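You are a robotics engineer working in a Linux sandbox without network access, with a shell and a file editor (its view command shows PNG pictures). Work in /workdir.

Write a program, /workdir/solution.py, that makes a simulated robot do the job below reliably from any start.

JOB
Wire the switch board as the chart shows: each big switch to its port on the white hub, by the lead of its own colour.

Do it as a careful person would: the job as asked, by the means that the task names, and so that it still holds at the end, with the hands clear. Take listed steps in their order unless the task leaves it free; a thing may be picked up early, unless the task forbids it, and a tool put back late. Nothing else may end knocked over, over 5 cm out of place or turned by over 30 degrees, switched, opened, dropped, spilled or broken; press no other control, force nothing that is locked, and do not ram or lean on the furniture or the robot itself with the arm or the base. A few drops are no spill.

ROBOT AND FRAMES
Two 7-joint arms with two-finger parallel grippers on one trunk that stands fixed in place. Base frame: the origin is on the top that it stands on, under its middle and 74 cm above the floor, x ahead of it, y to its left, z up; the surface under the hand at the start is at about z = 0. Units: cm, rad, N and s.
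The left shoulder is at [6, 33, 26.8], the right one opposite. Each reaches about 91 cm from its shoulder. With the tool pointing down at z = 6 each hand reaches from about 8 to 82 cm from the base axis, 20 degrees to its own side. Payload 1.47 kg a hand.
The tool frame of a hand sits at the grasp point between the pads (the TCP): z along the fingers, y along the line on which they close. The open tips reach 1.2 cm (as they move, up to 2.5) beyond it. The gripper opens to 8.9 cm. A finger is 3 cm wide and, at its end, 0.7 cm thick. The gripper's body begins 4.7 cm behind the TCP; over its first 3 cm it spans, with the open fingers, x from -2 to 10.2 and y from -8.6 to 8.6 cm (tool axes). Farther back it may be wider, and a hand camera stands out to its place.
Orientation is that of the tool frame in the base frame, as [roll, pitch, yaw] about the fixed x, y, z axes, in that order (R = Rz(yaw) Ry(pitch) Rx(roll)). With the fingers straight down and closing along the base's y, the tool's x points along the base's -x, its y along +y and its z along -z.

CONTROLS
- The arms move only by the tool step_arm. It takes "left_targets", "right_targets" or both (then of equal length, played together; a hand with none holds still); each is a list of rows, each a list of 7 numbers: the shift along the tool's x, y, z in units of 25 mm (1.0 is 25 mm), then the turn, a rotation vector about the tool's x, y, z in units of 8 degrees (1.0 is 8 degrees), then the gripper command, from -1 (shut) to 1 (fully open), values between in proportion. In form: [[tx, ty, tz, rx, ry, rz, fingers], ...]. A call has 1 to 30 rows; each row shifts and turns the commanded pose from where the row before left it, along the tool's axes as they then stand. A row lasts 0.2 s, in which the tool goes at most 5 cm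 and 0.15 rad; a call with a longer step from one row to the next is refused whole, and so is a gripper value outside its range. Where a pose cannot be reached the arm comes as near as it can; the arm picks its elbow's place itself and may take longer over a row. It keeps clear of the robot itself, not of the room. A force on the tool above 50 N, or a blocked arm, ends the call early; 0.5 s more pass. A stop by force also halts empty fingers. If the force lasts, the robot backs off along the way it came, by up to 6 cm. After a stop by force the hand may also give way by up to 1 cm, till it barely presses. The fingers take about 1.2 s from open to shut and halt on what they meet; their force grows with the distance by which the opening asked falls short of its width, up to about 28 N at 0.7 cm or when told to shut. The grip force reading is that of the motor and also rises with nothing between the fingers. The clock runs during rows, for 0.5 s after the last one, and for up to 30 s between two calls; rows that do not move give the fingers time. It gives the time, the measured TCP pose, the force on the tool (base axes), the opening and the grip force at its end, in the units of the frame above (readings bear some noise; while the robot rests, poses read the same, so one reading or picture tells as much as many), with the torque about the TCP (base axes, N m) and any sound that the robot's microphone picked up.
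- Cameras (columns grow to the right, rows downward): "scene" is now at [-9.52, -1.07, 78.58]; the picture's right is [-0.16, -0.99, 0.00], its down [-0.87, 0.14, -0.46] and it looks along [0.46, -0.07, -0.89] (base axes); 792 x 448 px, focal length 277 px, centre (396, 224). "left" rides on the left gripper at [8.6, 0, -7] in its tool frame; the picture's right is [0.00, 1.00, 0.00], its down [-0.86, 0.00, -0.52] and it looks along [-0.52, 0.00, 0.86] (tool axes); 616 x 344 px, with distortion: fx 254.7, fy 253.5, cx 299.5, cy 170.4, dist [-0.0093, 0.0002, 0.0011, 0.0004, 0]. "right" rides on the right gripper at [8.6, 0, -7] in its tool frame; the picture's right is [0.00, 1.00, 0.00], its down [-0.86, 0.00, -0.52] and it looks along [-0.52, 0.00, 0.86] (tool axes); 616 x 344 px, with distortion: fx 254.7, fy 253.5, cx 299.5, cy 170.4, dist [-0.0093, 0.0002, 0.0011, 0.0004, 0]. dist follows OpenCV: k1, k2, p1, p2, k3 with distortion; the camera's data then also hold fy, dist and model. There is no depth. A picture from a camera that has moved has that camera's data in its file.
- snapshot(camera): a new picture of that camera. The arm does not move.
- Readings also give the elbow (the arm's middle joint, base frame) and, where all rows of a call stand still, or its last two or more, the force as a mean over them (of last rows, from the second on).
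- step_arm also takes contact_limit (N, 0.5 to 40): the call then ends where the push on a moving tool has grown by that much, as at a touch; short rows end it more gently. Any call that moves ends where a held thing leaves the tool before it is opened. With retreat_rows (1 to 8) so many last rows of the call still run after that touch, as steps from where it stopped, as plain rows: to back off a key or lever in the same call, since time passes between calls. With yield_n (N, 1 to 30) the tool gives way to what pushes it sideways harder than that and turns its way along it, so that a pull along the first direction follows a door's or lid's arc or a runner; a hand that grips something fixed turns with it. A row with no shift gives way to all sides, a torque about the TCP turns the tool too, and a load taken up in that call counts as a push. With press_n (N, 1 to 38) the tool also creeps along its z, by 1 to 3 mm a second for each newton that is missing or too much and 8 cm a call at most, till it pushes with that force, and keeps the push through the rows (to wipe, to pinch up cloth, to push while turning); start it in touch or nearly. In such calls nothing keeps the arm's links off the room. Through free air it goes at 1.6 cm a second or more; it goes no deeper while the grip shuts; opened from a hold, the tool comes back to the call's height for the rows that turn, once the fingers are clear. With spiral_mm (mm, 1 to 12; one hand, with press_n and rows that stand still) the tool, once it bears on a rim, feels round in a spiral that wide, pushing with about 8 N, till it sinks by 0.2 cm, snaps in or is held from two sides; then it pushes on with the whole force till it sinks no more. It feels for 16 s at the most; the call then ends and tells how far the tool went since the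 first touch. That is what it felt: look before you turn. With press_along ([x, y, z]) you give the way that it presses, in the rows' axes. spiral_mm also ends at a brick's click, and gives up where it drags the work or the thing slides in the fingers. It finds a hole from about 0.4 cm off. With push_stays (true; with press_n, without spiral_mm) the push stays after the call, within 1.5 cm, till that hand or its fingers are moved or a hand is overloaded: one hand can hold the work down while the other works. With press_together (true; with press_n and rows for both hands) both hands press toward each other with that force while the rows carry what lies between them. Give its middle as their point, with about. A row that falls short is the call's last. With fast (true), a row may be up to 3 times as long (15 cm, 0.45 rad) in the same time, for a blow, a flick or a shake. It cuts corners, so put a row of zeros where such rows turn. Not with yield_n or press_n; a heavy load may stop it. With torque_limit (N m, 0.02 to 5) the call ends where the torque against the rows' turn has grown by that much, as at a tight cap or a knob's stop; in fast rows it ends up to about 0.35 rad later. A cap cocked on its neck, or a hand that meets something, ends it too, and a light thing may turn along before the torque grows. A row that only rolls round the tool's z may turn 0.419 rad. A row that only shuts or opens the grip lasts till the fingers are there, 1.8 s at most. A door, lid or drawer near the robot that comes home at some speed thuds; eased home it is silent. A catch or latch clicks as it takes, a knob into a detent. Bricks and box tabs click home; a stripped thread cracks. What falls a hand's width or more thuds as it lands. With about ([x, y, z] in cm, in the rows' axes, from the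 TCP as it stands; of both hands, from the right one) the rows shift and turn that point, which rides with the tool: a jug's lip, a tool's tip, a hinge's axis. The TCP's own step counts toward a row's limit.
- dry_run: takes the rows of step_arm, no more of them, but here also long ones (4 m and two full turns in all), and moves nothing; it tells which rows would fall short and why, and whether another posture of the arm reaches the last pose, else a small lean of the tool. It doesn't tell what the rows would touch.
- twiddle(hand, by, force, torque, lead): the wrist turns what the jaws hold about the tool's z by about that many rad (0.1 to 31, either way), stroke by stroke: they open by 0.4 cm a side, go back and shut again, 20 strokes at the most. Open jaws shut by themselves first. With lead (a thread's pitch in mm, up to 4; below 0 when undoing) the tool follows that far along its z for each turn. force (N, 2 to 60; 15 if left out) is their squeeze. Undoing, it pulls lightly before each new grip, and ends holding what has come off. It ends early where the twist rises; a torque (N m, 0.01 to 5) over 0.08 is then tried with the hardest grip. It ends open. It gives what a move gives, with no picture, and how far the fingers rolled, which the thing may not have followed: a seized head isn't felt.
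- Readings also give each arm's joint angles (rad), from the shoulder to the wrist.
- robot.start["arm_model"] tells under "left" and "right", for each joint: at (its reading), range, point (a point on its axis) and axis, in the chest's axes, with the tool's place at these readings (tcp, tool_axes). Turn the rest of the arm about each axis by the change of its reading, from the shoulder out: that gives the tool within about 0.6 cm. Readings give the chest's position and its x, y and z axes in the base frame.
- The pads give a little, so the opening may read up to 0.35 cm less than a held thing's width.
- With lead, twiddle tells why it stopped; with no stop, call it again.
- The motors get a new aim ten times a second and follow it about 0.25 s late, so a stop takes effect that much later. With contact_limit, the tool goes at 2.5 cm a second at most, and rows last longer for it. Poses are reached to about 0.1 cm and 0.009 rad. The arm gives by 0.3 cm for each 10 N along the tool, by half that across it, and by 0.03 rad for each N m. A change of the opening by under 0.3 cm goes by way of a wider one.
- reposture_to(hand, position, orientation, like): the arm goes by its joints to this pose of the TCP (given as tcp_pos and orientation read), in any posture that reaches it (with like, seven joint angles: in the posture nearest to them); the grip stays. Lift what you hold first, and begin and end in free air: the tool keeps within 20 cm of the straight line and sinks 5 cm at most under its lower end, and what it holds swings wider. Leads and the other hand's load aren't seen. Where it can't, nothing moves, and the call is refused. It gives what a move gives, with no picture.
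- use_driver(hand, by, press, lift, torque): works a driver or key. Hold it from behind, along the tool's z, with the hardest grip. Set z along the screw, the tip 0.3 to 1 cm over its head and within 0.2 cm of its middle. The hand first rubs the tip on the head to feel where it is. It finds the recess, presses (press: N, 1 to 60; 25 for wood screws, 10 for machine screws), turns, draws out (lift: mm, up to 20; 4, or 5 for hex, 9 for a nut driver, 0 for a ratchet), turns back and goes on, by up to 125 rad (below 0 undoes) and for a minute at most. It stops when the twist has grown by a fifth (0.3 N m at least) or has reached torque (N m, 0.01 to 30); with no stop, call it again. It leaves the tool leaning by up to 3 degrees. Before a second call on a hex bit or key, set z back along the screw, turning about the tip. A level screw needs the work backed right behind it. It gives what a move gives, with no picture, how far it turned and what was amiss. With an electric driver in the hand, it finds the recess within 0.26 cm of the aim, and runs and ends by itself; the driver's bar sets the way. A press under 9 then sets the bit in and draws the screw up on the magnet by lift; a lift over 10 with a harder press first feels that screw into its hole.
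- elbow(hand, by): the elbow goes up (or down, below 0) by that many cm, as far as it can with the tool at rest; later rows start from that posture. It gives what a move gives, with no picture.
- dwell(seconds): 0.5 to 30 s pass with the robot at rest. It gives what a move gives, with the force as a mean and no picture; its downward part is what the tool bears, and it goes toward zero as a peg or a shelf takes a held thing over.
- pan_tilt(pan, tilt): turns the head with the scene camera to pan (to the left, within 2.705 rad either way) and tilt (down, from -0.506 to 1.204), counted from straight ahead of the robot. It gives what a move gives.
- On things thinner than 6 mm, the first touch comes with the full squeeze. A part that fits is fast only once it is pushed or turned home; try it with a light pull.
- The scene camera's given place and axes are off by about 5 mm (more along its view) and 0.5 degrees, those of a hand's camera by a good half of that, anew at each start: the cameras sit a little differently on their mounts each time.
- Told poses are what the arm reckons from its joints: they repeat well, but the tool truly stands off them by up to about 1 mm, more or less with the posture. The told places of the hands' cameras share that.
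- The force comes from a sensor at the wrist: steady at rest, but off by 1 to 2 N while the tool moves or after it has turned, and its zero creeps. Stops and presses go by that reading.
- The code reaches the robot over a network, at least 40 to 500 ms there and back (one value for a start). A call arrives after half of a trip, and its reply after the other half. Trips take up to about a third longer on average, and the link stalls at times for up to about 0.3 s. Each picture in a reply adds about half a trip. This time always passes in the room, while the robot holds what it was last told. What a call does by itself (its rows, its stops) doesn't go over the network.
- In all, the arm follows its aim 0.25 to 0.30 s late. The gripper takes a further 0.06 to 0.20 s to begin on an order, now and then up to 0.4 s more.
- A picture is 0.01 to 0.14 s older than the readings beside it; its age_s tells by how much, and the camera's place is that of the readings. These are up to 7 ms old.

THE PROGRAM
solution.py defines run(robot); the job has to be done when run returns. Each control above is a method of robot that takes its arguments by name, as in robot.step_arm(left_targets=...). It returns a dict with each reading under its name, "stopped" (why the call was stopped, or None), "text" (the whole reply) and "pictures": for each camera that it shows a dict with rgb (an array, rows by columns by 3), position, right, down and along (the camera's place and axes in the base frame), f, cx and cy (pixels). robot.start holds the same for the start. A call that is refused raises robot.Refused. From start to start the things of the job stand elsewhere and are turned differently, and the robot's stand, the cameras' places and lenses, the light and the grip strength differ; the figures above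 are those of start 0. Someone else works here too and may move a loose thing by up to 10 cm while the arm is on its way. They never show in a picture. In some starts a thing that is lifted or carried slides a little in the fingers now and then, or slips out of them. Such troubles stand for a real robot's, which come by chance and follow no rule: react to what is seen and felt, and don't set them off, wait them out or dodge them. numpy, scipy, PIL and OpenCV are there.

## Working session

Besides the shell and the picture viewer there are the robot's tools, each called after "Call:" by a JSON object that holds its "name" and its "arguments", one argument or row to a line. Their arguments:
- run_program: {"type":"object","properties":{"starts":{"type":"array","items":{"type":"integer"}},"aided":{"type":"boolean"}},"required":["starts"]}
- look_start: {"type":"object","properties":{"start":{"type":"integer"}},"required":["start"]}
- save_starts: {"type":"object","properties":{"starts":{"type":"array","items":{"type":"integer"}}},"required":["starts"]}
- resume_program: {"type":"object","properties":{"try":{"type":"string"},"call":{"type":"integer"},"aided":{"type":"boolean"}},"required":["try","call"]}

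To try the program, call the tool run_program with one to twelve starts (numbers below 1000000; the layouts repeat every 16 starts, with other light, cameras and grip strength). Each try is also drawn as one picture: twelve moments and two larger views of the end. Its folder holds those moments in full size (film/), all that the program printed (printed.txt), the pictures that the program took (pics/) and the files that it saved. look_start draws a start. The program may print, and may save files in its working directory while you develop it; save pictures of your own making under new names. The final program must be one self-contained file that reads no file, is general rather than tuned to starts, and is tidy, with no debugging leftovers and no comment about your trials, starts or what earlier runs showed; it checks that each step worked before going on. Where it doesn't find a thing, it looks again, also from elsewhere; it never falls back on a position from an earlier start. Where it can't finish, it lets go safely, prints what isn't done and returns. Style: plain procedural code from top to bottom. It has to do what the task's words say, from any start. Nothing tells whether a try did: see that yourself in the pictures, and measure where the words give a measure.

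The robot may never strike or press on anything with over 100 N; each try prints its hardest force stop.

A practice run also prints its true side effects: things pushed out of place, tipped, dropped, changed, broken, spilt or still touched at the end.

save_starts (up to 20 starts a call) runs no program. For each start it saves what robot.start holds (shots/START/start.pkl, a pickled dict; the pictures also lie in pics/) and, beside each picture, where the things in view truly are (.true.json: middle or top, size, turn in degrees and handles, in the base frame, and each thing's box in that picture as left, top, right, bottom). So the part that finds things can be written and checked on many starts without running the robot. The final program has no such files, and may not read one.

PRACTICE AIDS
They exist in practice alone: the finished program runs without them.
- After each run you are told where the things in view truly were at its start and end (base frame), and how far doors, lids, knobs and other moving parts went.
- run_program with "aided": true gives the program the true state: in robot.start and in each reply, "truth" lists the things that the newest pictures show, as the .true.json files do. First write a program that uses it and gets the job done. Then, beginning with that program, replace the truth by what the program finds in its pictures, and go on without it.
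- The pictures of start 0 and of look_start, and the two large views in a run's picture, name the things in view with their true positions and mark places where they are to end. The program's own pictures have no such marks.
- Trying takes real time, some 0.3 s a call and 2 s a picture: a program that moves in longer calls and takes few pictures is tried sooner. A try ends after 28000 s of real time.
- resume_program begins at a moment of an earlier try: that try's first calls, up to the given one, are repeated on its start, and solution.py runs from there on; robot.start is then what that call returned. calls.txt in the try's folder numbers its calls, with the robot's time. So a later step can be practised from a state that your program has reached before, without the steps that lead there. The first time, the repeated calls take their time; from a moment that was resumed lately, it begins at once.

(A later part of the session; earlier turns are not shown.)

Call:
{"name": "run_program", "arguments": {
  "starts": [96,97,98,99,100,101,102,103]
}}

```text
start 96: the program ran to its end; ended at 969 s after 553 calls; force stops 0; side effects: none; picture: runs/024_start96/film.png
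truly, at the start (base frame, cm): yellow lead middle [24.0, 17.6, 0.3]; yellow plug middle [34.1, 25.5, 0.6], turned 121.0 degrees; yellow plug middle [35.3, 20.1, 0.6], turned 119.0 degrees; red lead middle [24.5, 10.5, 0.4]; red plug middle [37.2, 12.8, 0.6], turned 93.0 degrees; red plug middle [35.6, 8.0, 0.6], turned 95.0 degrees; orange lead middle [28.7, 3.3, 0.3]; orange plug middle [40.5, 2.1, 0.6], turned 70.0 degrees; orange plug middle [39.5, -3.2, 0.6], turned 68.0 degrees; green lead middle [27.2, -13.6, 0.4]; green plug middle [38.8, -10.2, 0.6], turned 97.0 degrees; green plug middle [39.4, -15.5, 0.6], turned 91.0 degrees; blue lead middle [29.2, -20.0, 0.3]; blue plug middle [41.4, -19.5, 0.6], turned 82.0 degrees; blue plug middle [40.5, -24.9, 0.6], turned 79.0 degrees; ball top middle [39.6, -36.5, 2.7], turned 90.0 degrees
truly, at the end (base frame, cm): yellow lead middle [35.3, 5.3, 1.7]; yellow plug middle [45.5, 17.4, 3.3], turned 91.0 degrees; yellow plug middle [45.7, -6.1, 3.3], turned 90.0 degrees; red lead middle [35.5, 11.9, 2.0]; red plug middle [45.4, 24.4, 3.3], turned 91.0 degrees; red plug middle [45.7, -0.1, 3.3], turned 90.0 degrees; orange lead middle [36.9, -10.4, 1.6]; orange plug middle [45.7, -3.1, 3.3], turned 90.0 degrees; orange plug middle [45.9, -24.6, 3.3], turned 90.0 degrees; green lead middle [36.1, -1.6, 1.6]; green plug middle [45.6, 10.4, 3.3], turned 91.0 degrees; green plug middle [45.7, -9.1, 3.3], turned 91.0 degrees; blue lead middle [35.0, -7.6, 1.5]; blue plug middle [45.6, 2.9, 3.3], turned 91.0 degrees; blue plug middle [45.8, -17.1, 3.3], turned 90.0 degrees; switch board middle [50.8, -0.1, 3.1], turned -89.0 degrees

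start 97: the program ran to its end; ended at 697 s after 386 calls; force stops 0; side effects: none; picture: runs/024_start97/film.png
truly, at the start (base frame, cm): yellow lead middle [11.2, 19.3, 0.3]; yellow plug middle [23.5, 23.7, 0.6], turned 106.0 degrees; yellow plug middle [22.2, 18.4, 0.6], turned 109.0 degrees; red lead middle [18.1, 12.9, 0.3]; red plug middle [29.9, 14.5, 0.6], turned 86.0 degrees; red plug middle [30.1, 9.2, 0.6], turned 87.0 degrees; orange lead middle [17.1, -2.0, 0.3]; orange plug middle [28.1, 3.4, 0.6], turned 103.0 degrees; orange plug middle [29.3, -1.9, 0.6], turned 103.0 degrees; green lead middle [18.6, -11.2, 0.6]; green plug middle [30.2, -9.2, 0.6], turned 92.0 degrees; green plug middle [30.4, -14.7, 0.6], turned 92.0 degrees; blue lead middle [6.8, -14.9, 0.3]; blue plug middle [18.0, -9.9, 0.6], turned 102.0 degrees; blue plug middle [19.1, -15.3, 0.6], turned 101.0 degrees; wiring chart middle [53.9, 1.0, 14.0], turned -90.0 degrees
truly, at the end (base frame, cm): yellow lead middle [25.9, 7.0, 2.1]; yellow plug middle [35.9, -5.0, 3.3], turned 90.0 degrees; yellow plug middle [35.9, 18.5, 3.3], turned -90.0 degrees; red lead middle [26.0, 13.1, 1.4]; red plug middle [35.9, 25.5, 3.3], turned 90.0 degrees; red plug middle [35.9, 1.0, 3.3], turned 90.0 degrees; orange lead middle [25.5, -11.3, 1.7]; orange plug middle [35.9, -2.0, 3.3], turned 90.0 degrees; orange plug middle [35.9, -23.5, 3.3], turned 90.0 degrees; green lead middle [25.1, 0.8, 1.6]; green plug middle [35.9, 11.5, 3.3], turned 90.0 degrees; green plug middle [35.9, -8.0, 3.3], turned 90.0 degrees; blue lead middle [25.4, -7.6, 1.7]; blue plug middle [35.9, 4.0, 3.3], turned 90.0 degrees; blue plug middle [35.9, -16.0, 3.3], turned 90.0 degrees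; switch board middle [41.0, 1.0, 3.1], turned -90.0 degrees

start 98: the program ran to its end; ended at 606 s after 342 calls; force stops 0; side effects: none; picture: runs/024_start98/film.png
truly, at the start (base frame, cm): yellow lead middle [18.8, 17.3, 0.4]; yellow plug middle [27.7, 25.0, 0.6], turned 116.0 degrees; yellow plug middle [30.8, 21.1, 0.6], turned 117.0 degrees; red lead middle [20.2, 13.8, 0.3]; red plug middle [32.7, 15.3, 0.6], turned 86.0 degrees; red plug middle [31.6, 9.9, 0.6], turned 85.0 degrees; orange lead middle [20.5, 0.9, 0.3]; orange plug middle [31.7, 6.3, 0.6], turned 105.0 degrees; orange plug middle [32.5, 0.9, 0.6], turned 97.0 degrees; green lead middle [22.4, -8.0, 0.3]; green plug middle [34.2, -4.4, 0.6], turned 94.0 degrees; green plug middle [34.3, -9.8, 0.6], turned 88.0 degrees; blue lead middle [16.5, -22.6, 0.3]; blue plug middle [28.2, -18.9, 0.6], turned 95.0 degrees; blue plug middle [28.6, -24.4, 0.6], turned 95.0 degrees; wiring chart middle [59.0, -0.9, 14.0], turned -92.0 degrees
truly, at the end (base frame, cm): yellow lead middle [29.9, 10.6, 1.7]; yellow plug middle [39.8, 21.7, 3.3], turned 91.0 degrees; yellow plug middle [40.0, -1.7, 3.3], turned 90.0 degrees; red lead middle [30.1, 15.0, 1.6]; red plug middle [39.7, 28.7, 3.3], turned 91.0 degrees; red plug middle [39.9, 4.2, 3.3], turned 91.0 degrees; orange lead middle [30.9, -6.2, 1.7]; orange plug middle [39.9, 1.3, 3.3], turned 90.0 degrees; orange plug middle [40.1, -20.3, 3.3], turned 90.0 degrees; green lead middle [30.3, 2.7, 1.6]; green plug middle [39.8, 14.7, 3.3], turned 91.0 degrees; green plug middle [40.0, -4.8, 3.3], turned 91.0 degrees; blue lead middle [29.1, -2.5, 1.8]; blue plug middle [39.9, 7.2, 3.3], turned 91.0 degrees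; blue plug middle [40.0, -12.8, 3.3], turned 91.0 degrees; switch board middle [45.0, 4.3, 3.1], turned -90.0 degrees

start 99: the program ran to its end; ended at 726 s after 334 calls; force stops 0; side effects: none; picture: runs/024_start99/film.png
truly, at the start (base frame, cm): yellow lead middle [22.3, 24.1, 0.3]; yellow plug middle [33.1, 29.8, 0.6], turned 105.0 degrees; yellow plug middle [34.5, 24.5, 0.6], turned 105.0 degrees; red lead middle [23.4, 9.9, 0.3]; red plug middle [35.2, 13.4, 0.6], turned 94.0 degrees; red plug middle [35.5, 7.9, 0.6], turned 94.0 degrees; orange lead middle [22.6, -1.6, 0.3]; orange plug middle [34.6, 1.2, 0.6], turned 91.0 degrees; orange plug middle [34.6, -4.3, 0.6], turned 91.0 degrees; green lead middle [21.9, -10.0, 0.4]; green plug middle [34.3, -7.5, 0.6], turned 88.0 degrees; green plug middle [33.4, -13.0, 0.6], turned 84.0 degrees; blue lead middle [19.2, -16.9, 0.4]; blue plug middle [31.4, -18.3, 0.6], turned 72.0 degrees; blue plug middle [29.6, -23.4, 0.6], turned 70.0 degrees; wiring chart middle [59.3, 0.7, 14.0], turned -90.0 degrees
truly, at the end (base frame, cm): yellow lead middle [30.0, 7.1, 1.7]; yellow plug middle [40.6, 18.9, 3.3], turned 89.0 degrees; yellow plug middle [40.1, -4.6, 3.3], turned 89.0 degrees; red lead middle [30.6, 13.4, 1.5]; red plug middle [40.8, 25.9, 3.3], turned 89.0 degrees; red plug middle [40.2, 1.5, 3.3], turned 89.0 degrees; orange lead middle [30.1, -9.6, 1.7]; orange plug middle [40.1, -1.5, 3.3], turned 88.0 degrees; orange plug middle [39.7, -23.0, 3.3], turned 88.0 degrees; green lead middle [31.1, -0.8, 1.7]; green plug middle [40.5, 11.9, 3.3], turned 89.0 degrees; green plug middle [40.0, -7.6, 3.3], turned 89.0 degrees; blue lead middle [29.3, -5.8,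 1.7]; blue plug middle [40.3, 4.4, 3.3], turned 89.0 degrees; blue plug middle [39.8, -15.5, 3.3], turned 89.0 degrees; switch board middle [45.3, 1.3, 3.1], turned -91.0 degrees

start 100: the program ran to its end; ended at 743 s after 361 calls; force stops 0; side effects: none; picture: runs/024_start100/film.png
truly, at the start (base frame, cm): yellow lead middle [26.0, 19.4, 0.3]; yellow plug middle [33.9, 28.8, 0.6], turned 127.0 degrees; yellow plug middle [37.2, 24.4, 0.6], turned 127.0 degrees; red lead middle [23.6, 10.2, 0.3]; red plug middle [33.4, 18.2, 0.6], turned 117.0 degrees; red plug middle [35.0, 13.4, 0.6], turned 122.0 degrees; orange lead middle [24.9, 6.3, 0.3]; orange plug middle [37.0, 8.7, 0.6], turned 89.0 degrees; orange plug middle [36.6, 3.3, 0.6], turned 86.0 degrees; green lead middle [23.6, -11.0, 0.3]; green plug middle [34.0, -4.5, 0.6], turned 110.0 degrees; green plug middle [35.8, -9.7, 0.6], turned 110.0 degrees; blue lead middle [22.2, -19.4, 0.3]; blue plug middle [34.1, -17.1, 0.6], turned 93.0 degrees; blue plug middle [34.2, -22.7, 0.6], turned 84.0 degrees; wiring chart middle [60.1, 4.1, 14.0], turned -91.0 degrees
truly, at the end (base frame, cm): yellow lead middle [31.0, 12.5, 1.8]; yellow plug middle [40.9, 23.5, 3.3], turned 90.0 degrees; yellow plug middle [40.9, 0.0, 3.3], turned 89.0 degrees; red lead middle [31.5, 16.4, 1.5]; red plug middle [40.9, 30.5, 3.3], turned 91.0 degrees; red plug middle [40.9, 6.0, 3.3], turned 90.0 degrees; orange lead middle [31.7, -4.5, 1.7]; orange plug middle [40.9, 3.0, 3.3], turned 89.0 degrees; orange plug middle [40.9, -18.5, 3.3], turned 90.0 degrees; green lead middle [31.4, 4.3, 1.6]; green plug middle [40.9, 16.5, 3.3], turned 91.0 degrees; green plug middle [40.9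, -3.0, 3.3], turned 91.0 degrees; blue lead middle [30.0, -1.0, 1.6]; blue plug middle [40.9, 9.0, 3.3], turned 90.0 degrees; blue plug middle [40.9, -11.0, 3.3], turned 90.0 degrees; switch board middle [46.0, 6.0, 3.1], turned -90.0 degrees

start 101: the program ran to its end; ended at 1223 s after 574 calls; force stops 0; side effects: none; picture: runs/024_start101/film.png
truly, at the start (base frame, cm): yellow lead middle [17.2, 20.8, 0.3]; yellow plug middle [28.0, 26.6, 0.6], turned 105.0 degrees; yellow plug middle [29.4, 21.2, 0.6], turned 105.0 degrees; red lead middle [19.8, 5.0, 0.3]; red plug middle [29.6, 12.5, 0.6], turned 113.0 degrees; red plug middle [31.8, 7.5, 0.6], turned 113.0 degrees; orange lead middle [22.3, -0.3, 0.3]; orange plug middle [34.4, 2.1, 0.6], turned 97.0 degrees; orange plug middle [34.1, -3.1, 0.6], turned 88.0 degrees; green lead middle [20.1, -9.8, 0.3]; green plug middle [31.8, -6.2, 0.6], turned 94.0 degrees; green plug middle [32.3, -11.7, 0.6], turned 94.0 degrees; blue lead middle [14.5, -16.5, 0.3]; blue plug middle [26.8, -16.6, 0.6], turned 75.0 degrees; blue plug middle [25.4, -21.9, 0.6], turned 76.0 degrees; switch board middle [45.1, -0.4, 3.1], turned -91.0 degrees
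truly, at the end (base frame, cm): yellow lead middle [29.8, 5.3, 1.7]; yellow plug middle [40.3, 17.2, 3.3], turned 89.0 degrees; yellow plug middle [39.9, -6.3, 3.3], turned 89.0 degrees; red lead middle [33.9, 8.8, 2.4]; red plug middle [40.4, 24.1, 3.3], turned -90.0 degrees; red plug middle [40.0, -0.3, 3.3], turned -91.0 degrees; orange lead middle [31.5, -10.0, 1.7]; orange plug middle [40.0, -3.3, 3.3], turned 89.0 degrees; orange plug middle [39.7, -24.8, 3.3], turned 89.0 degrees; green lead middle [29.2, 0.4, 1.3]; green plug middle [40.2, 10.2, 3.3], turned 89.0 degrees; green plug middle [39.9, -9.3, 3.3], turned 89.0 degrees; blue lead middle [29.1, -7.5, 1.5]; blue plug middle [40.1, 2.7, 3.3], turned 89.0 degrees; blue plug middle [39.8, -17.3, 3.3], turned 89.0 degrees; switch board middle [45.1, -0.4, 3.1], turned -91.0 degrees

start 102: the program ran to its end; ended at 953 s after 500 calls; force stops 0; side effects: none; picture: runs/024_start102/film.png
truly, at the start (base frame, cm): yellow lead middle [26.1, 26.6, 0.3]; yellow plug middle [35.3, 33.7, 0.6], turned 117.0 degrees; yellow plug middle [36.6, 32.8, 0.6], turned 129.0 degrees; red lead middle [20.4, 15.2, 0.5]; red plug middle [30.5, 21.0, 0.6], turned -64.0 degrees; red plug middle [32.3, 15.2, 0.6], turned -88.0 degrees; orange lead middle [27.0, 10.5, 0.3]; orange plug middle [39.3, 13.0, 0.6], turned 84.0 degrees; orange plug middle [38.3, 7.1, 0.6], turned 95.0 degrees; green lead middle [25.5, 2.0, 0.3]; green plug middle [37.5, 0.1, 0.6], turned 63.0 degrees; green plug middle [35.8, -5.0, 0.6], turned 67.0 degrees; blue lead middle [23.9, -16.1, 0.3]; blue plug middle [34.8, -10.3, 0.6], turned 105.0 degrees; blue plug middle [36.2, -15.6, 0.6], turned 105.0 degrees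; switch board middle [49.9, 12.4, 3.1], turned -91.0 degrees
truly, at the end (base frame, cm): yellow lead middle [34.6, 18.3, 1.9]; yellow plug middle [45.0, 29.9, 3.3], turned 90.0 degrees; yellow plug middle [44.7, 6.5, 3.3], turned 89.0 degrees; red lead middle [36.8, 22.6, 2.3]; red plug middle [45.1, 36.9, 3.3], turned -90.0 degrees; red plug middle [44.8, 12.4, 3.3], turned 90.0 degrees; orange lead middle [36.5, 2.2, 2.0]; orange plug middle [44.7, 9.5, 3.3], turned 89.0 degrees; orange plug middle [44.5, -12.0, 3.3], turned 89.0 degrees; green lead middle [35.1, 14.9, 1.5]; green plug middle [44.9, 23.0, 3.3], turned 89.0 degrees; green plug middle [44.7, 3.5, 3.3], turned 89.0 degrees; blue lead middle [33.8, 5.7, 1.7]; blue plug middle [44.8, 15.4, 3.3], turned 89.0 degrees; blue plug middle [44.6, -4.5, 3.3], turned 89.0 degrees; switch board middle [49.9, 12.4, 3.1], turned -91.0 degrees

start 103: the program ran to its end; ended at 676 s after 371 calls; force stops 0; side effects: none; picture: runs/024_start103/film.png
truly, at the start (base frame, cm): yellow lead middle [27.5, 29.8, 0.3]; yellow plug middle [39.5, 32.7, 0.6], turned 90.0 degrees; yellow plug middle [39.5, 27.2, 0.6], turned 90.0 degrees; red lead middle [22.9, 17.4, 0.3]; red plug middle [35.2, 16.6, 0.6], turned 74.0 degrees; red plug middle [33.7, 11.4, 0.6], turned 74.0 degrees; orange lead middle [29.0, 7.4, 0.3]; orange plug middle [41.3, 8.0, 0.6], turned 80.0 degrees; orange plug middle [40.3, 2.6, 0.6], turned 80.0 degrees; green lead middle [25.0, -4.8, 0.3]; green plug middle [36.8, -1.3, 0.6], turned 94.0 degrees; green plug middle [37.2, -6.8, 0.6], turned 94.0 degrees; blue lead middle [24.1, -15.2, 0.3]; blue plug middle [36.3, -14.4, 0.6], turned 81.0 degrees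; blue plug middle [35.5, -19.8, 0.6], turned 81.0 degrees; switch board middle [50.1, 8.5, 3.1], turned -90.0 degrees
truly, at the end (base frame, cm): yellow lead middle [35.1, 15.0, 1.8]; yellow plug middle [44.9, 26.0, 3.3], turned 91.0 degrees; yellow plug middle [45.1, 2.5, 3.3], turned 90.0 degrees; red lead middle [35.6, 19.0, 1.4]; red plug middle [44.9, 33.0, 3.3], turned 90.0 degrees; red plug middle [45.0, 8.5, 3.3], turned 90.0 degrees; orange lead middle [35.3, -2.7, 1.5]; orange plug middle [45.0, 5.5, 3.3], turned 90.0 degrees; orange plug middle [45.1, -16.0, 3.3], turned 90.0 degrees; green lead middle [36.0, 5.4, 2.2]; green plug middle [45.0, 19.0, 3.3], turned 91.0 degrees; green plug middle [45.0, -0.5, 3.3], turned 91.0 degrees; blue lead middle [34.2, 1.6, 1.6]; blue plug middle [45.0, 11.5, 3.3], turned 90.0 degrees; blue plug middle [45.1, -8.5, 3.3], turned 90.0 degrees; switch board middle [50.1, 8.5, 3.1], turned -90.0 degrees
```

```bash
cd /workdir; wc -c runs/024_start*/printed.txt; ls runs/024_start101/film
```

```text
0 runs/024_start100/printed.txt
0 runs/024_start101/printed.txt
0 runs/024_start102/printed.txt
0 runs/024_start103/printed.txt
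0 runs/024_start96/printed.txt
0 runs/024_start97/printed.txt
0 runs/024_start98/printed.txt
0 runs/024_start99/printed.txt
0 total
00_0s.png
01_47s.png
02_91s.png
03_133s.png
04_194s.png
05_275s.png
06_433s.png
07_598s.png
08_788s.png
09_930s.png
10_1092s.png
11_1223s.png
```

View /workdir/runs/024_start101/film.png

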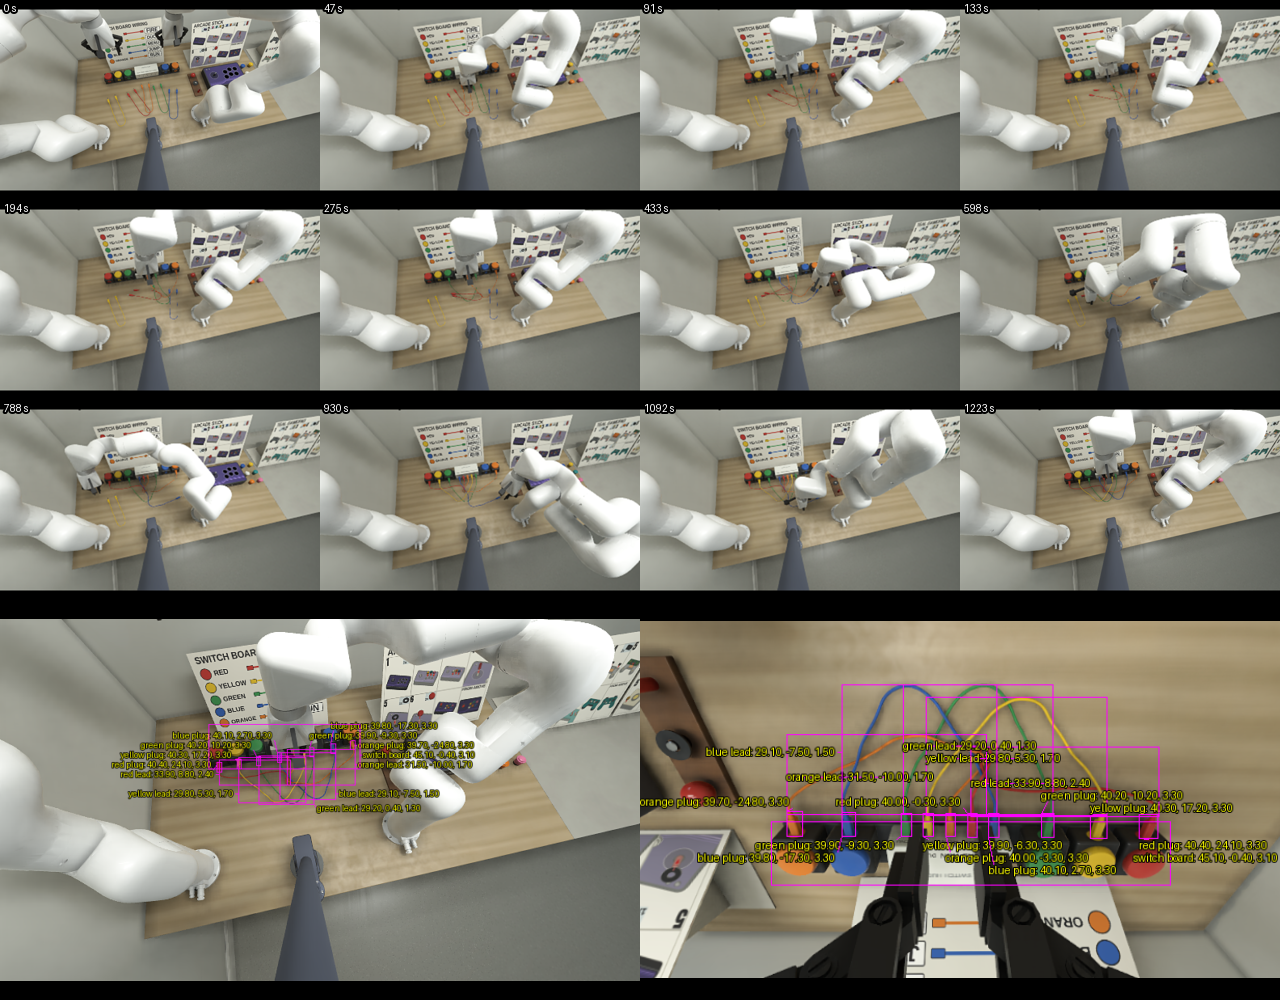

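```bash
cd /workdir; ls runs/024_start101/pics | grep png | head -8; ls runs/024_start101/pics | grep png | tail -8; python3 - <<'E'
import glob
from PIL import Image
P=sorted(glob.glob('runs/024_start101/pics/*right.png'))
ims=[Image.open(p) for p in (P[3],P[4],P[-6],P[-11])]
W,H=ims[0].size
o=Image.new('RGB',(2*W,2*H))
for i,m in enumerate(ims): o.paste(m,(i%2*W,i//2*H))
o.save('v/a.png')
E
```

```text
000_left.png
000_right.png
000_scene.png
006_right.png
008_right.png
011_right.png
013_right.png
018_right.png
614_right.png
616_right.png
618_right.png
620_right.png
622_right.png
625_right.png
627_right.png
629_right.png
```

View /workdir/v/a.png

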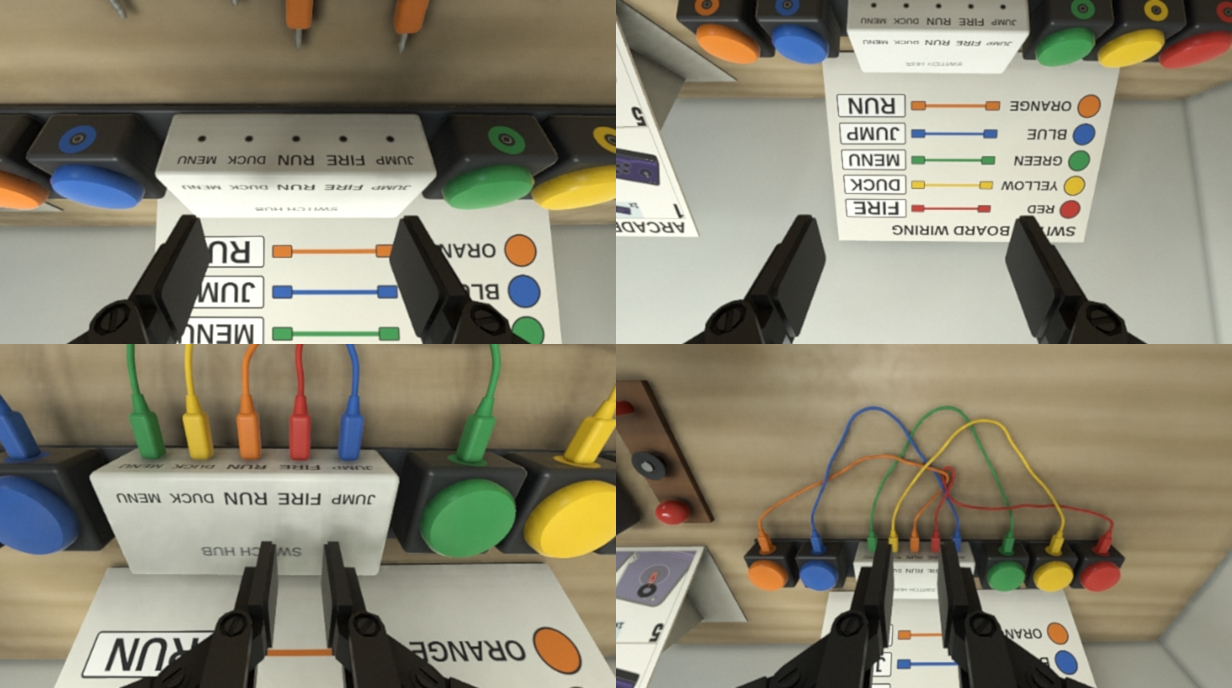

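Call:
{"name": "run_program", "arguments": {
  "starts": [104,105,106,107,108,109,110,111]
}}

```text
start 104: the program ran to its end; ended at 733 s after 425 calls; force stops 0; side effects: none; picture: runs/025_start104/film.png
truly, at the start (base frame, cm): yellow lead middle [25.0, 22.8, 0.3]; yellow plug middle [36.3, 27.6, 0.6], turned 100.0 degrees; yellow plug middle [37.2, 22.1, 0.6], turned 100.0 degrees; red lead middle [25.3, 10.3, 0.3]; red plug middle [34.9, 17.9, 0.6], turned 115.0 degrees; red plug middle [37.3, 12.9, 0.6], turned 115.0 degrees; orange lead middle [23.2, 1.3, 0.3]; orange plug middle [35.4, 2.9, 0.6], turned 84.0 degrees; orange plug middle [34.8, -2.6, 0.6], turned 84.0 degrees; green lead middle [24.4, -8.0, 0.3]; green plug middle [36.6, -7.0, 0.6], turned 81.0 degrees; green plug middle [35.8, -12.5, 0.6], turned 81.0 degrees; blue lead middle [19.8, -22.7, 0.3]; blue plug middle [31.7, -19.7, 0.6], turned 91.0 degrees; blue plug middle [31.8, -25.2, 0.6], turned 91.0 degrees; switch board middle [46.0, 1.0, 3.1], turned -90.0 degrees
truly, at the end (base frame, cm): yellow lead middle [31.0, 7.5, 1.9]; yellow plug middle [40.9, 18.5, 3.3], turned 90.0 degrees; yellow plug middle [40.9, -5.0, 3.3], turned 90.0 degrees; red lead middle [31.3, 11.4, 1.7]; red plug middle [40.7, 25.5, 3.3], turned 91.0 degrees; red plug middle [40.9, 1.0, 3.3], turned 90.0 degrees; orange lead middle [32.0, -9.1, 1.8]; orange plug middle [40.9, -2.0, 3.3], turned 89.0 degrees; orange plug middle [40.9, -23.5, 3.3], turned 89.0 degrees; green lead middle [31.2, -0.3, 1.6]; green plug middle [40.9, 11.5, 3.3], turned 91.0 degrees; green plug middle [40.8, -8.0, 3.3], turned 90.0 degrees; blue lead middle [30.0, -6.1, 1.7]; blue plug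 middle [40.9, 4.0, 3.3], turned 90.0 degrees; blue plug middle [40.9, -16.0, 3.3], turned 90.0 degrees; switch board middle [46.0, 1.0, 3.1], turned -90.0 degrees

start 105: the program ran to its end; ended at 789 s after 427 calls; force stops 0; side effects: none; picture: runs/025_start105/film.png
truly, at the start (base frame, cm): yellow lead middle [21.0, 14.3, 0.3]; yellow plug middle [32.7, 18.1, 0.6], turned 95.0 degrees; yellow plug middle [33.1, 12.6, 0.6], turned 95.0 degrees; red lead middle [30.2, 18.2, 0.3]; red plug middle [42.5, 19.2, 0.6], turned 81.0 degrees; red plug middle [41.6, 13.7, 0.6], turned 81.0 degrees; orange lead middle [27.1, 1.7, 0.3]; orange plug middle [39.2, 4.0, 0.6], turned 88.0 degrees; orange plug middle [39.0, -1.5, 0.6], turned 88.0 degrees; green lead middle [25.9, -16.7, 0.3]; green plug middle [36.0, -9.6, 0.6], turned 112.0 degrees; green plug middle [38.0, -14.7, 0.6], turned 112.0 degrees; blue lead middle [30.5, -30.8, 0.7]; blue plug middle [40.3, -24.2, 0.6], turned 116.0 degrees; blue plug middle [42.7, -29.2, 0.6], turned 116.0 degrees; ball top middle [39.6, -36.5, 2.7], turned 90.0 degrees
truly, at the end (base frame, cm): yellow lead middle [35.6, 6.4, 1.5]; yellow plug middle [45.9, 18.5, 3.3], turned 90.0 degrees; yellow plug middle [45.9, -5.0, 3.3], turned 90.0 degrees; red lead middle [35.8, 13.3, 1.6]; red plug middle [45.9, 25.5, 3.3], turned 90.0 degrees; red plug middle [45.9, 1.0, 3.3], turned 90.0 degrees; orange lead middle [35.3, -12.3, 1.5]; orange plug middle [45.9, -2.0, 3.3], turned 90.0 degrees; orange plug middle [45.9, -23.5, 3.3], turned 90.0 degrees; green lead middle [35.1, 1.3, 1.4]; green plug middle [45.9, 11.5, 3.3], turned 90.0 degrees; green plug middle [45.9, -8.0, 3.3], turned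 90.0 degrees; blue lead middle [34.9, -5.6, 1.9]; blue plug middle [45.9, 4.0, 3.3], turned 90.0 degrees; blue plug middle [45.9, -16.0, 3.3], turned 90.0 degrees; switch board middle [51.0, 1.0, 3.1], turned -90.0 degrees

start 106: the program ran to its end; ended at 627 s after 378 calls; force stops 0; side effects: none; picture: runs/025_start106/film.png
truly, at the start (base frame, cm): yellow lead middle [22.8, 22.3, 0.3]; yellow plug middle [33.8, 27.7, 0.6], turned 103.0 degrees; yellow plug middle [35.1, 22.4, 0.6], turned 103.0 degrees; red lead middle [22.6, 12.8, 0.3]; red plug middle [34.8, 14.2, 0.6], turned 84.0 degrees; red plug middle [34.1, 8.8, 0.6], turned 84.0 degrees; orange lead middle [20.3, 1.2, 0.3]; orange plug middle [31.9, 5.3, 0.6], turned 96.0 degrees; orange plug middle [32.5, -0.2, 0.6], turned 96.0 degrees; green lead middle [23.0, -6.2, 0.3]; green plug middle [35.3, -5.4, 0.6], turned 81.0 degrees; green plug middle [34.4, -10.8, 0.6], turned 81.0 degrees; blue lead middle [22.1, -16.6, 0.3]; blue plug middle [34.3, -18.4, 0.6], turned 69.0 degrees; blue plug middle [32.3, -23.5, 0.6], turned 69.0 degrees; wiring chart middle [58.9, 1.0, 14.0], turned -90.0 degrees
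truly, at the end (base frame, cm): yellow lead middle [30.7, 8.9, 1.8]; yellow plug middle [40.4, 19.7, 3.3], turned 90.0 degrees; yellow plug middle [40.6, -3.8, 3.3], turned 90.0 degrees; red lead middle [30.5, 13.3, 1.6]; red plug middle [40.4, 26.7, 3.3], turned 91.0 degrees; red plug middle [40.5, 2.2, 3.3], turned 91.0 degrees; orange lead middle [31.8, -8.1, 1.7]; orange plug middle [40.6, -0.8, 3.3], turned 90.0 degrees; orange plug middle [40.7, -22.3, 3.3], turned 90.0 degrees; green lead middle [31.0, 0.7, 1.5]; green plug middle [40.3, 12.7, 3.3], turned 91.0 degrees; green plug middle [40.6, -6.8, 3.3], turned 91.0 degrees; blue lead middle [31.4, -5.0, 2.2]; blue plug middle [40.7, -14.8, 3.3], turned 90.0 degrees; blue plug middle [40.5, 5.2, 3.3], turned 90.0 degrees; switch board middle [45.7, 2.2, 3.1], turned -90.0 degrees

start 107: the program ran to its end; ended at 631 s after 341 calls; force stops 0; side effects: none; picture: runs/025_start107/film.png
truly, at the start (base frame, cm): yellow lead middle [17.6, 22.0, 0.3]; yellow plug middle [28.9, 26.9, 0.6], turned 100.0 degrees; yellow plug middle [29.9, 21.5, 0.6], turned 100.0 degrees; red lead middle [19.5, 13.7, 0.3]; red plug middle [31.7, 14.6, 0.6], turned 81.0 degrees; red plug middle [30.9, 9.1, 0.6], turned 81.0 degrees; orange lead middle [24.5, -4.1, 0.3]; orange plug middle [33.1, 4.7, 0.6], turned 123.0 degrees; orange plug middle [36.0, 0.0, 0.6], turned 123.0 degrees; green lead middle [21.4, -15.6, 0.4]; green plug middle [31.5, -8.5, 0.6], turned 112.0 degrees; green plug middle [33.4, -13.4, 0.6], turned 113.0 degrees; blue lead middle [22.0, -18.1, 0.3]; blue plug middle [34.4, -18.5, 0.6], turned 77.0 degrees; blue plug middle [32.8, -23.7, 0.6], turned 79.0 degrees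; wiring chart middle [59.0, 4.0, 14.0], turned -92.0 degrees
truly, at the end (base frame, cm): yellow lead middle [29.7, 5.2, 1.8]; yellow plug middle [40.0, 17.3, 3.3], turned 90.0 degrees; yellow plug middle [40.0, -6.2, 3.3], turned 90.0 degrees; red lead middle [29.8, 11.9, 1.6]; red plug middle [39.8, 24.3, 3.3], turned 90.0 degrees; red plug middle [40.0, -0.2, 3.3], turned 90.0 degrees; orange lead middle [30.8, -10.7, 1.8]; orange plug middle [40.0, -3.2, 3.3], turned 90.0 degrees; orange plug middle [40.0, -24.7, 3.3], turned 90.0 degrees; green lead middle [30.7, -0.8, 1.6]; green plug middle [40.0, 10.2, 3.3], turned 91.0 degrees; green plug middle [39.9, -9.2, 3.3], turned 90.0 degrees; blue lead middle [29.4, -7.4, 1.9]; blue plug middle [40.0, 2.8, 3.3], turned 90.0 degrees; blue plug middle [40.0, -17.2, 3.3], turned 90.0 degrees; switch board middle [45.1, -0.2, 3.1], turned -90.0 degrees

start 108: the program ran to its end; ended at 666 s after 367 calls; force stops 1, the hardest at 50 N; side effects: none; picture: runs/025_start108/film.png
truly, at the start (base frame, cm): yellow lead middle [25.7, 23.6, 0.3]; yellow plug middle [37.9, 23.6, 0.6], turned 77.0 degrees; yellow plug middle [36.7, 18.3, 0.6], turned 77.0 degrees; red lead middle [23.4, 9.8, 0.3]; red plug middle [35.1, 13.4, 0.6], turned 94.0 degrees; red plug middle [35.5, 8.0, 0.6], turned 94.0 degrees; orange lead middle [25.8, 2.4, 0.3]; orange plug middle [38.0, 3.5, 0.6], turned 82.0 degrees; orange plug middle [37.3, -2.0, 0.6], turned 82.0 degrees; green lead middle [24.7, -6.9, 0.3]; green plug middle [36.9, -8.6, 0.6], turned 69.0 degrees; green plug middle [35.0, -13.7, 0.6], turned 69.0 degrees; blue lead middle [28.5, -24.5, 0.3]; blue plug middle [39.5, -18.9, 0.6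], turned 104.0 degrees; blue plug middle [40.8, -24.3, 0.6], turned 104.0 degrees; ball top middle [39.6, -36.5, 2.7], turned 90.0 degrees
truly, at the end (base frame, cm): yellow lead middle [35.2, 6.5, 1.8]; yellow plug middle [45.5, 17.2, 3.3], turned 89.0 degrees; yellow plug middle [44.9, -6.3, 3.3], turned 88.0 degrees; red lead middle [35.6, 10.8, 1.4]; red plug middle [45.6, 24.2, 3.3], turned 89.0 degrees; red plug middle [45.0, -0.3, 3.3], turned 89.0 degrees; orange lead middle [37.6, -9.4, 1.6]; orange plug middle [44.9, -3.3, 3.3], turned 88.0 degrees; orange plug middle [44.4, -24.8, 3.3], turned 88.0 degrees; green lead middle [35.2, -0.9, 1.6]; green plug middle [45.3, 10.2, 3.3], turned 89.0 degrees; green plug middle [44.8, -9.3, 3.3], turned 89.0 degrees; blue lead middle [34.0, -7.3, 1.6]; blue plug middle [45.1, 2.7, 3.3], turned 89.0 degrees; blue plug middle [44.6, -17.3, 3.3], turned 89.0 degrees; switch board middle [50.1, -0.4, 3.1], turned -91.0 degrees

start 109: the program ran to its end; ended at 767 s after 399 calls; force stops 0; side effects: none; picture: runs/025_start109/film.png
truly, at the start (base frame, cm): yellow lead middle [24.9, 17.7, 0.3]; yellow plug middle [35.0, 24.6, 0.6], turned 111.0 degrees; yellow plug middle [37.0, 19.4, 0.6], turned 111.0 degrees; red lead middle [18.1, 8.5, 0.3]; red plug middle [29.8, 12.7, 0.6], turned 98.0 degrees; red plug middle [30.0, 7.7, 0.6], turned 99.0 degrees; orange lead middle [21.6, 3.9, 0.3]; orange plug middle [34.5, 3.7, 0.6], turned 86.0 degrees; orange plug middle [32.2, -0.5, 0.6], turned 76.0 degrees; green lead middle [23.3, -4.8, 0.3]; green plug middle [35.1, -8.5, 0.6], turned 59.0 degrees; green plug middle [32.1, -13.2, 0.6], turned 58.0 degrees; blue lead middle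 [20.4, -19.7, 0.3]; blue plug middle [32.6, -21.1, 0.6], turned 71.0 degrees; blue plug middle [30.7, -26.3, 0.6], turned 71.0 degrees; wiring chart middle [59.8, -0.1, 14.0], turned -92.0 degrees
truly, at the end (base frame, cm): yellow lead middle [30.6, 6.6, 1.7]; yellow plug middle [40.9, 18.5, 3.3], turned 90.0 degrees; yellow plug middle [40.9, -5.0, 3.3], turned 90.0 degrees; red lead middle [34.2, 10.1, 2.0]; red plug middle [40.9, 25.5, 3.3], turned -88.0 degrees; red plug middle [40.9, 1.0, 3.3], turned -90.0 degrees; orange lead middle [33.4, -8.2, 1.7]; orange plug middle [40.9, -2.0, 3.3], turned 90.0 degrees; orange plug middle [40.9, -23.4, 3.3], turned 89.0 degrees; green lead middle [32.0, 2.3, 1.9]; green plug middle [40.9, 11.5, 3.3], turned 90.0 degrees; green plug middle [40.9, -8.0, 3.3], turned 90.0 degrees; blue lead middle [30.0, -5.8, 1.6]; blue plug middle [40.9, 4.0, 3.3], turned 90.0 degrees; blue plug middle [40.9, -16.0, 3.3], turned 90.0 degrees; switch board middle [46.0, 1.0, 3.1], turned -90.0 degrees

start 110: the program ran to its end; ended at 3186 s after 1469 calls; force stops 1, the hardest at 58 N; side effects: none; picture: runs/025_start110/film.png
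truly, at the start (base frame, cm): yellow lead middle [24.8, 23.5, 0.3]; yellow plug middle [36.2, 28.0, 0.6], turned 99.0 degrees; yellow plug middle [37.1, 22.6, 0.6], turned 99.0 degrees; red lead middle [19.6, 7.9, 0.3]; red plug middle [30.5, 13.5, 0.6], turned 104.0 degrees; red plug middle [31.9, 8.2, 0.6], turned 104.0 degrees; orange lead middle [22.2, -3.3, 0.3]; orange plug middle [33.0, 2.6, 0.6], turned 106.0 degrees; orange plug middle [34.5, -2.7, 0.6], turned 106.0 degrees; green lead middle [25.1, -13.2, 0.3]; green plug middle [35.4, -8.0, 0.6], turned 95.0 degrees; green plug middle [37.9, -13.1, 0.6], turned 103.0 degrees; blue lead middle [16.0, -15.7, 0.3]; blue plug middle [27.8, -11.8, 0.6], turned 99.0 degrees; blue plug middle [28.1, -17.1, 0.6], turned 97.0 degrees; wiring chart middle [59.1, 1.1, 14.0], turned -90.0 degrees
truly, at the end (base frame, cm): yellow lead middle [24.8, 23.5, 0.3]; yellow plug middle [36.2, 28.0, 0.6], turned 99.0 degrees; yellow plug middle [37.1, 22.6, 0.6], turned 99.0 degrees; red lead middle [19.6, 7.9, 0.3]; red plug middle [30.5, 13.5, 0.6], turned 104.0 degrees; red plug middle [31.9, 8.2, 0.6], turned 104.0 degrees; orange lead middle [29.6, -11.8, 1.6]; orange plug middle [40.4, -1.9, 3.3], turned 90.0 degrees; orange plug middle [39.9, -23.4, 3.3], turned 89.0 degrees; green lead middle [30.0, 0.3, 1.3]; green plug middle [40.6, 11.6, 3.3], turned 89.0 degrees; green plug middle [40.3, -7.9, 3.3], turned 89.0 degrees; blue lead middle [37.0, -18.8, 2.3]; blue plug middle [29.6, -5.7, 0.7], turned -167.0 degrees; blue plug middle [50.3, -15.3, 2.0], turned 91.0 degrees; switch board middle [45.6, 1.1, 3.1], turned -91.0 degrees
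Not done: the red lead is not in its switch.
Not done: the yellow lead is not in its switch.
Not done: the blue lead is not in the hub.
Not done: the red lead is not in the hub.
Not done: the yellow lead is not in the hub.
Not done: the blue lead is not in its switch.

start 111: the program ran to its end; ended at 732 s after 414 calls; force stops 0; side effects: none; picture: runs/025_start111/film.png
truly, at the start (base frame, cm): yellow lead middle [23.5, 28.3, 0.3]; yellow plug middle [35.8, 28.0, 0.6], turned 76.0 degrees; yellow plug middle [34.4, 22.6, 0.6], turned 76.0 degrees; red lead middle [20.6, 8.1, 0.3]; red plug middle [31.7, 13.3, 0.6], turned 102.0 degrees; red plug middle [32.8, 7.9, 0.6], turned 102.0 degrees; orange lead middle [21.2, 0.8, 0.3]; orange plug middle [33.2, 3.6, 0.6], turned 91.0 degrees; orange plug middle [33.2, -1.9, 0.6], turned 91.0 degrees; green lead middle [19.3, -14.9, 0.3]; green plug middle [29.3, -8.0, 0.6], turned 112.0 degrees; green plug middle [31.5, -13.0, 0.6], turned 107.0 degrees; blue lead middle [19.3, -20.2, 0.4]; blue plug middle [31.6, -19.6, 0.6], turned 85.0 degrees; blue plug middle [30.5, -24.9, 0.6], turned 78.0 degrees; switch board middle [45.5, -1.3, 3.1], turned -91.0 degrees
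truly, at the end (base frame, cm): yellow lead middle [30.1, 4.7, 1.8]; yellow plug middle [40.6, 16.3, 3.3], turned 90.0 degrees; yellow plug middle [40.2, -7.2, 3.3], turned 89.0 degrees; red lead middle [30.5, 10.9, 1.6]; red plug middle [40.8, 23.3, 3.3], turned 89.0 degrees; red plug middle [40.4, -1.2, 3.3], turned 89.0 degrees; orange lead middle [29.7, -13.3, 2.0]; orange plug middle [40.3, -4.2, 3.3], turned 89.0 degrees; orange plug middle [39.9, -25.7, 3.3], turned 89.0 degrees; green lead middle [29.4, -0.2, 1.6]; green plug middle [40.6, 9.3, 3.3], turned 89.0 degrees; green plug middle [40.2, -10.2, 3.3], turned 89.0 degrees; blue lead middle [29.4, -7.9, 1.6]; blue plug middle [40.4, 1.8, 3.3], turned 89.0 degrees; blue plug middle [40.1, -18.2, 3.3], turned 89.0 degrees; switch board middle [45.5, -1.3, 3.1], turned -91.0 degrees
```

View /workdir/runs/025_start110/film.png

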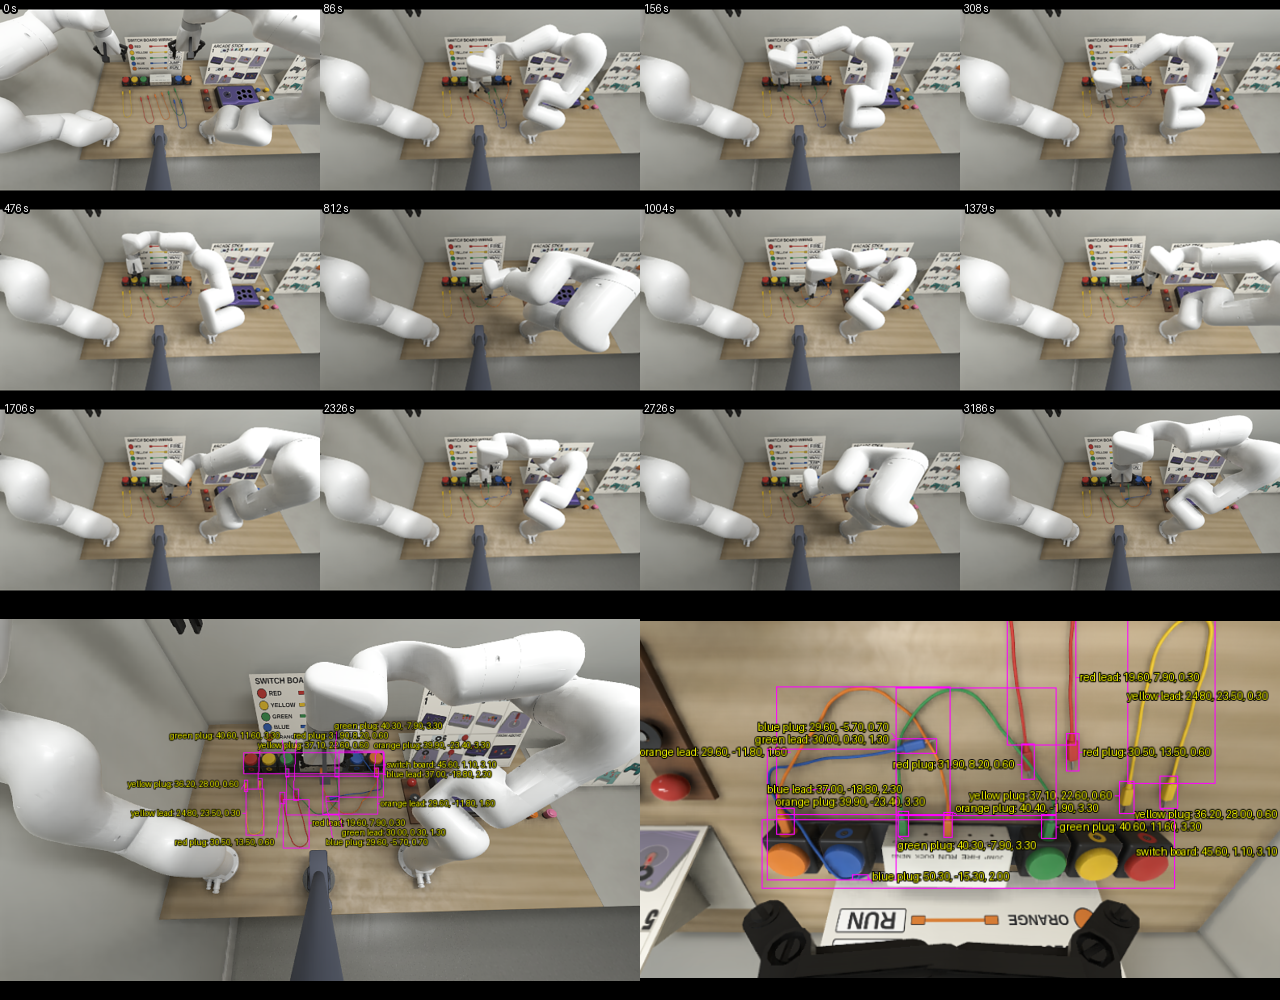

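```bash
cd /workdir; cp solution.py solution_025.py; cp -r src src_025; ls runs/025_start110/pics | grep png | tr '\n' ' ' | sed 's/_right.png//g' | cut -c1-700; head -5 runs/025_start110/calls.txt; cat runs/025_start110/pics/006_right.json | tr -d ' \n' | cut -c1-700
```

```text
000_left.png 000 000_scene.png 006 008 011 013 018 021 023 025 032 038 040 051 054 056 058 066 071 074 088 091 093 095 100 1010 1012 1014 1016 1018 1020 1022 1024 1038 1040 1042 1044 1046 1048 1050 1053 105 1070 1072 1074 1076 1078 107 1080 1082 1084 1098 1101 1103 1105 1107 1109 1111 1113 1124 1126 1128 1130 1132 1134 1136 1138 1154 1156 1158 1160 1162 1164 1166 1168 1170 1172 1174 1187 1189 1191 1193 1195 1197 1199 119 1201 1203 1205 1207 121 1222 1224 1226 1228 1230 1232 1234 1236 1238 123 1240 1242 1255 1257 1259 1261 1263 1265 1267 1269 126 1286 1288 1290 1292 1294 1296 1298 1300 1314 1316 1318 1320 1322 1324 1326 1328 133 1347 1349 1351 1353 1355 1357 1359 1361 1376 1378 1380 1382 1384
1 2.1 s step_arm
2 4.5 s step_arm
3 8.5 s reposture_to
4 9.7 s step_arm
5 9.8 s snapshot
{"position":[19.79,1.12,29.27],"right":[-0.0057,1.0,-0.0028],"down":[0.736,0.006,0.6769],"along":[0.6769,0.0018,-0.736],"f":254.7,"cx":299.5,"cy":170.4,"fy":253.5,"dist":[-0.0093,0.0002,0.0011,0.0004,0],"model":"radial","age_s":0.028}
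```

```bash
cd /workdir; cat > dev/sheet.py <<'E'
import sys,glob,re
from PIL import Image,ImageDraw
run,s,a,b,k=map(int,sys.argv[1:6]); cols=int(sys.argv[6]) if len(sys.argv)>6 else 6
P=sorted((int(re.search(r'(\d+)_right',p).group(1)),p) for p in glob.glob(f'runs/{run:03d}_start{s}/pics/*right.png'))
P=[p for p in P if a<=p[0]<=b][::k]
W=1848//cols;H=W*344//616
o=Image.new('RGB',(cols*W,-(-len(P)//cols)*H))
for i,(n,p) in enumerate(P):
    m=Image.open(p).convert('RGB').resize((W,H),Image.LANCZOS).rotate(180); d=ImageDraw.Draw(m); d.rectangle((0,0,30,11),fill='black'); d.text((1,0),str(n))
    o.paste(m,(i%cols*W,i//cols*H))
o.save('v/a.png');print(len(P))
E
python3 dev/sheet.py 25 110 0 2000 12
```

```text
36
```

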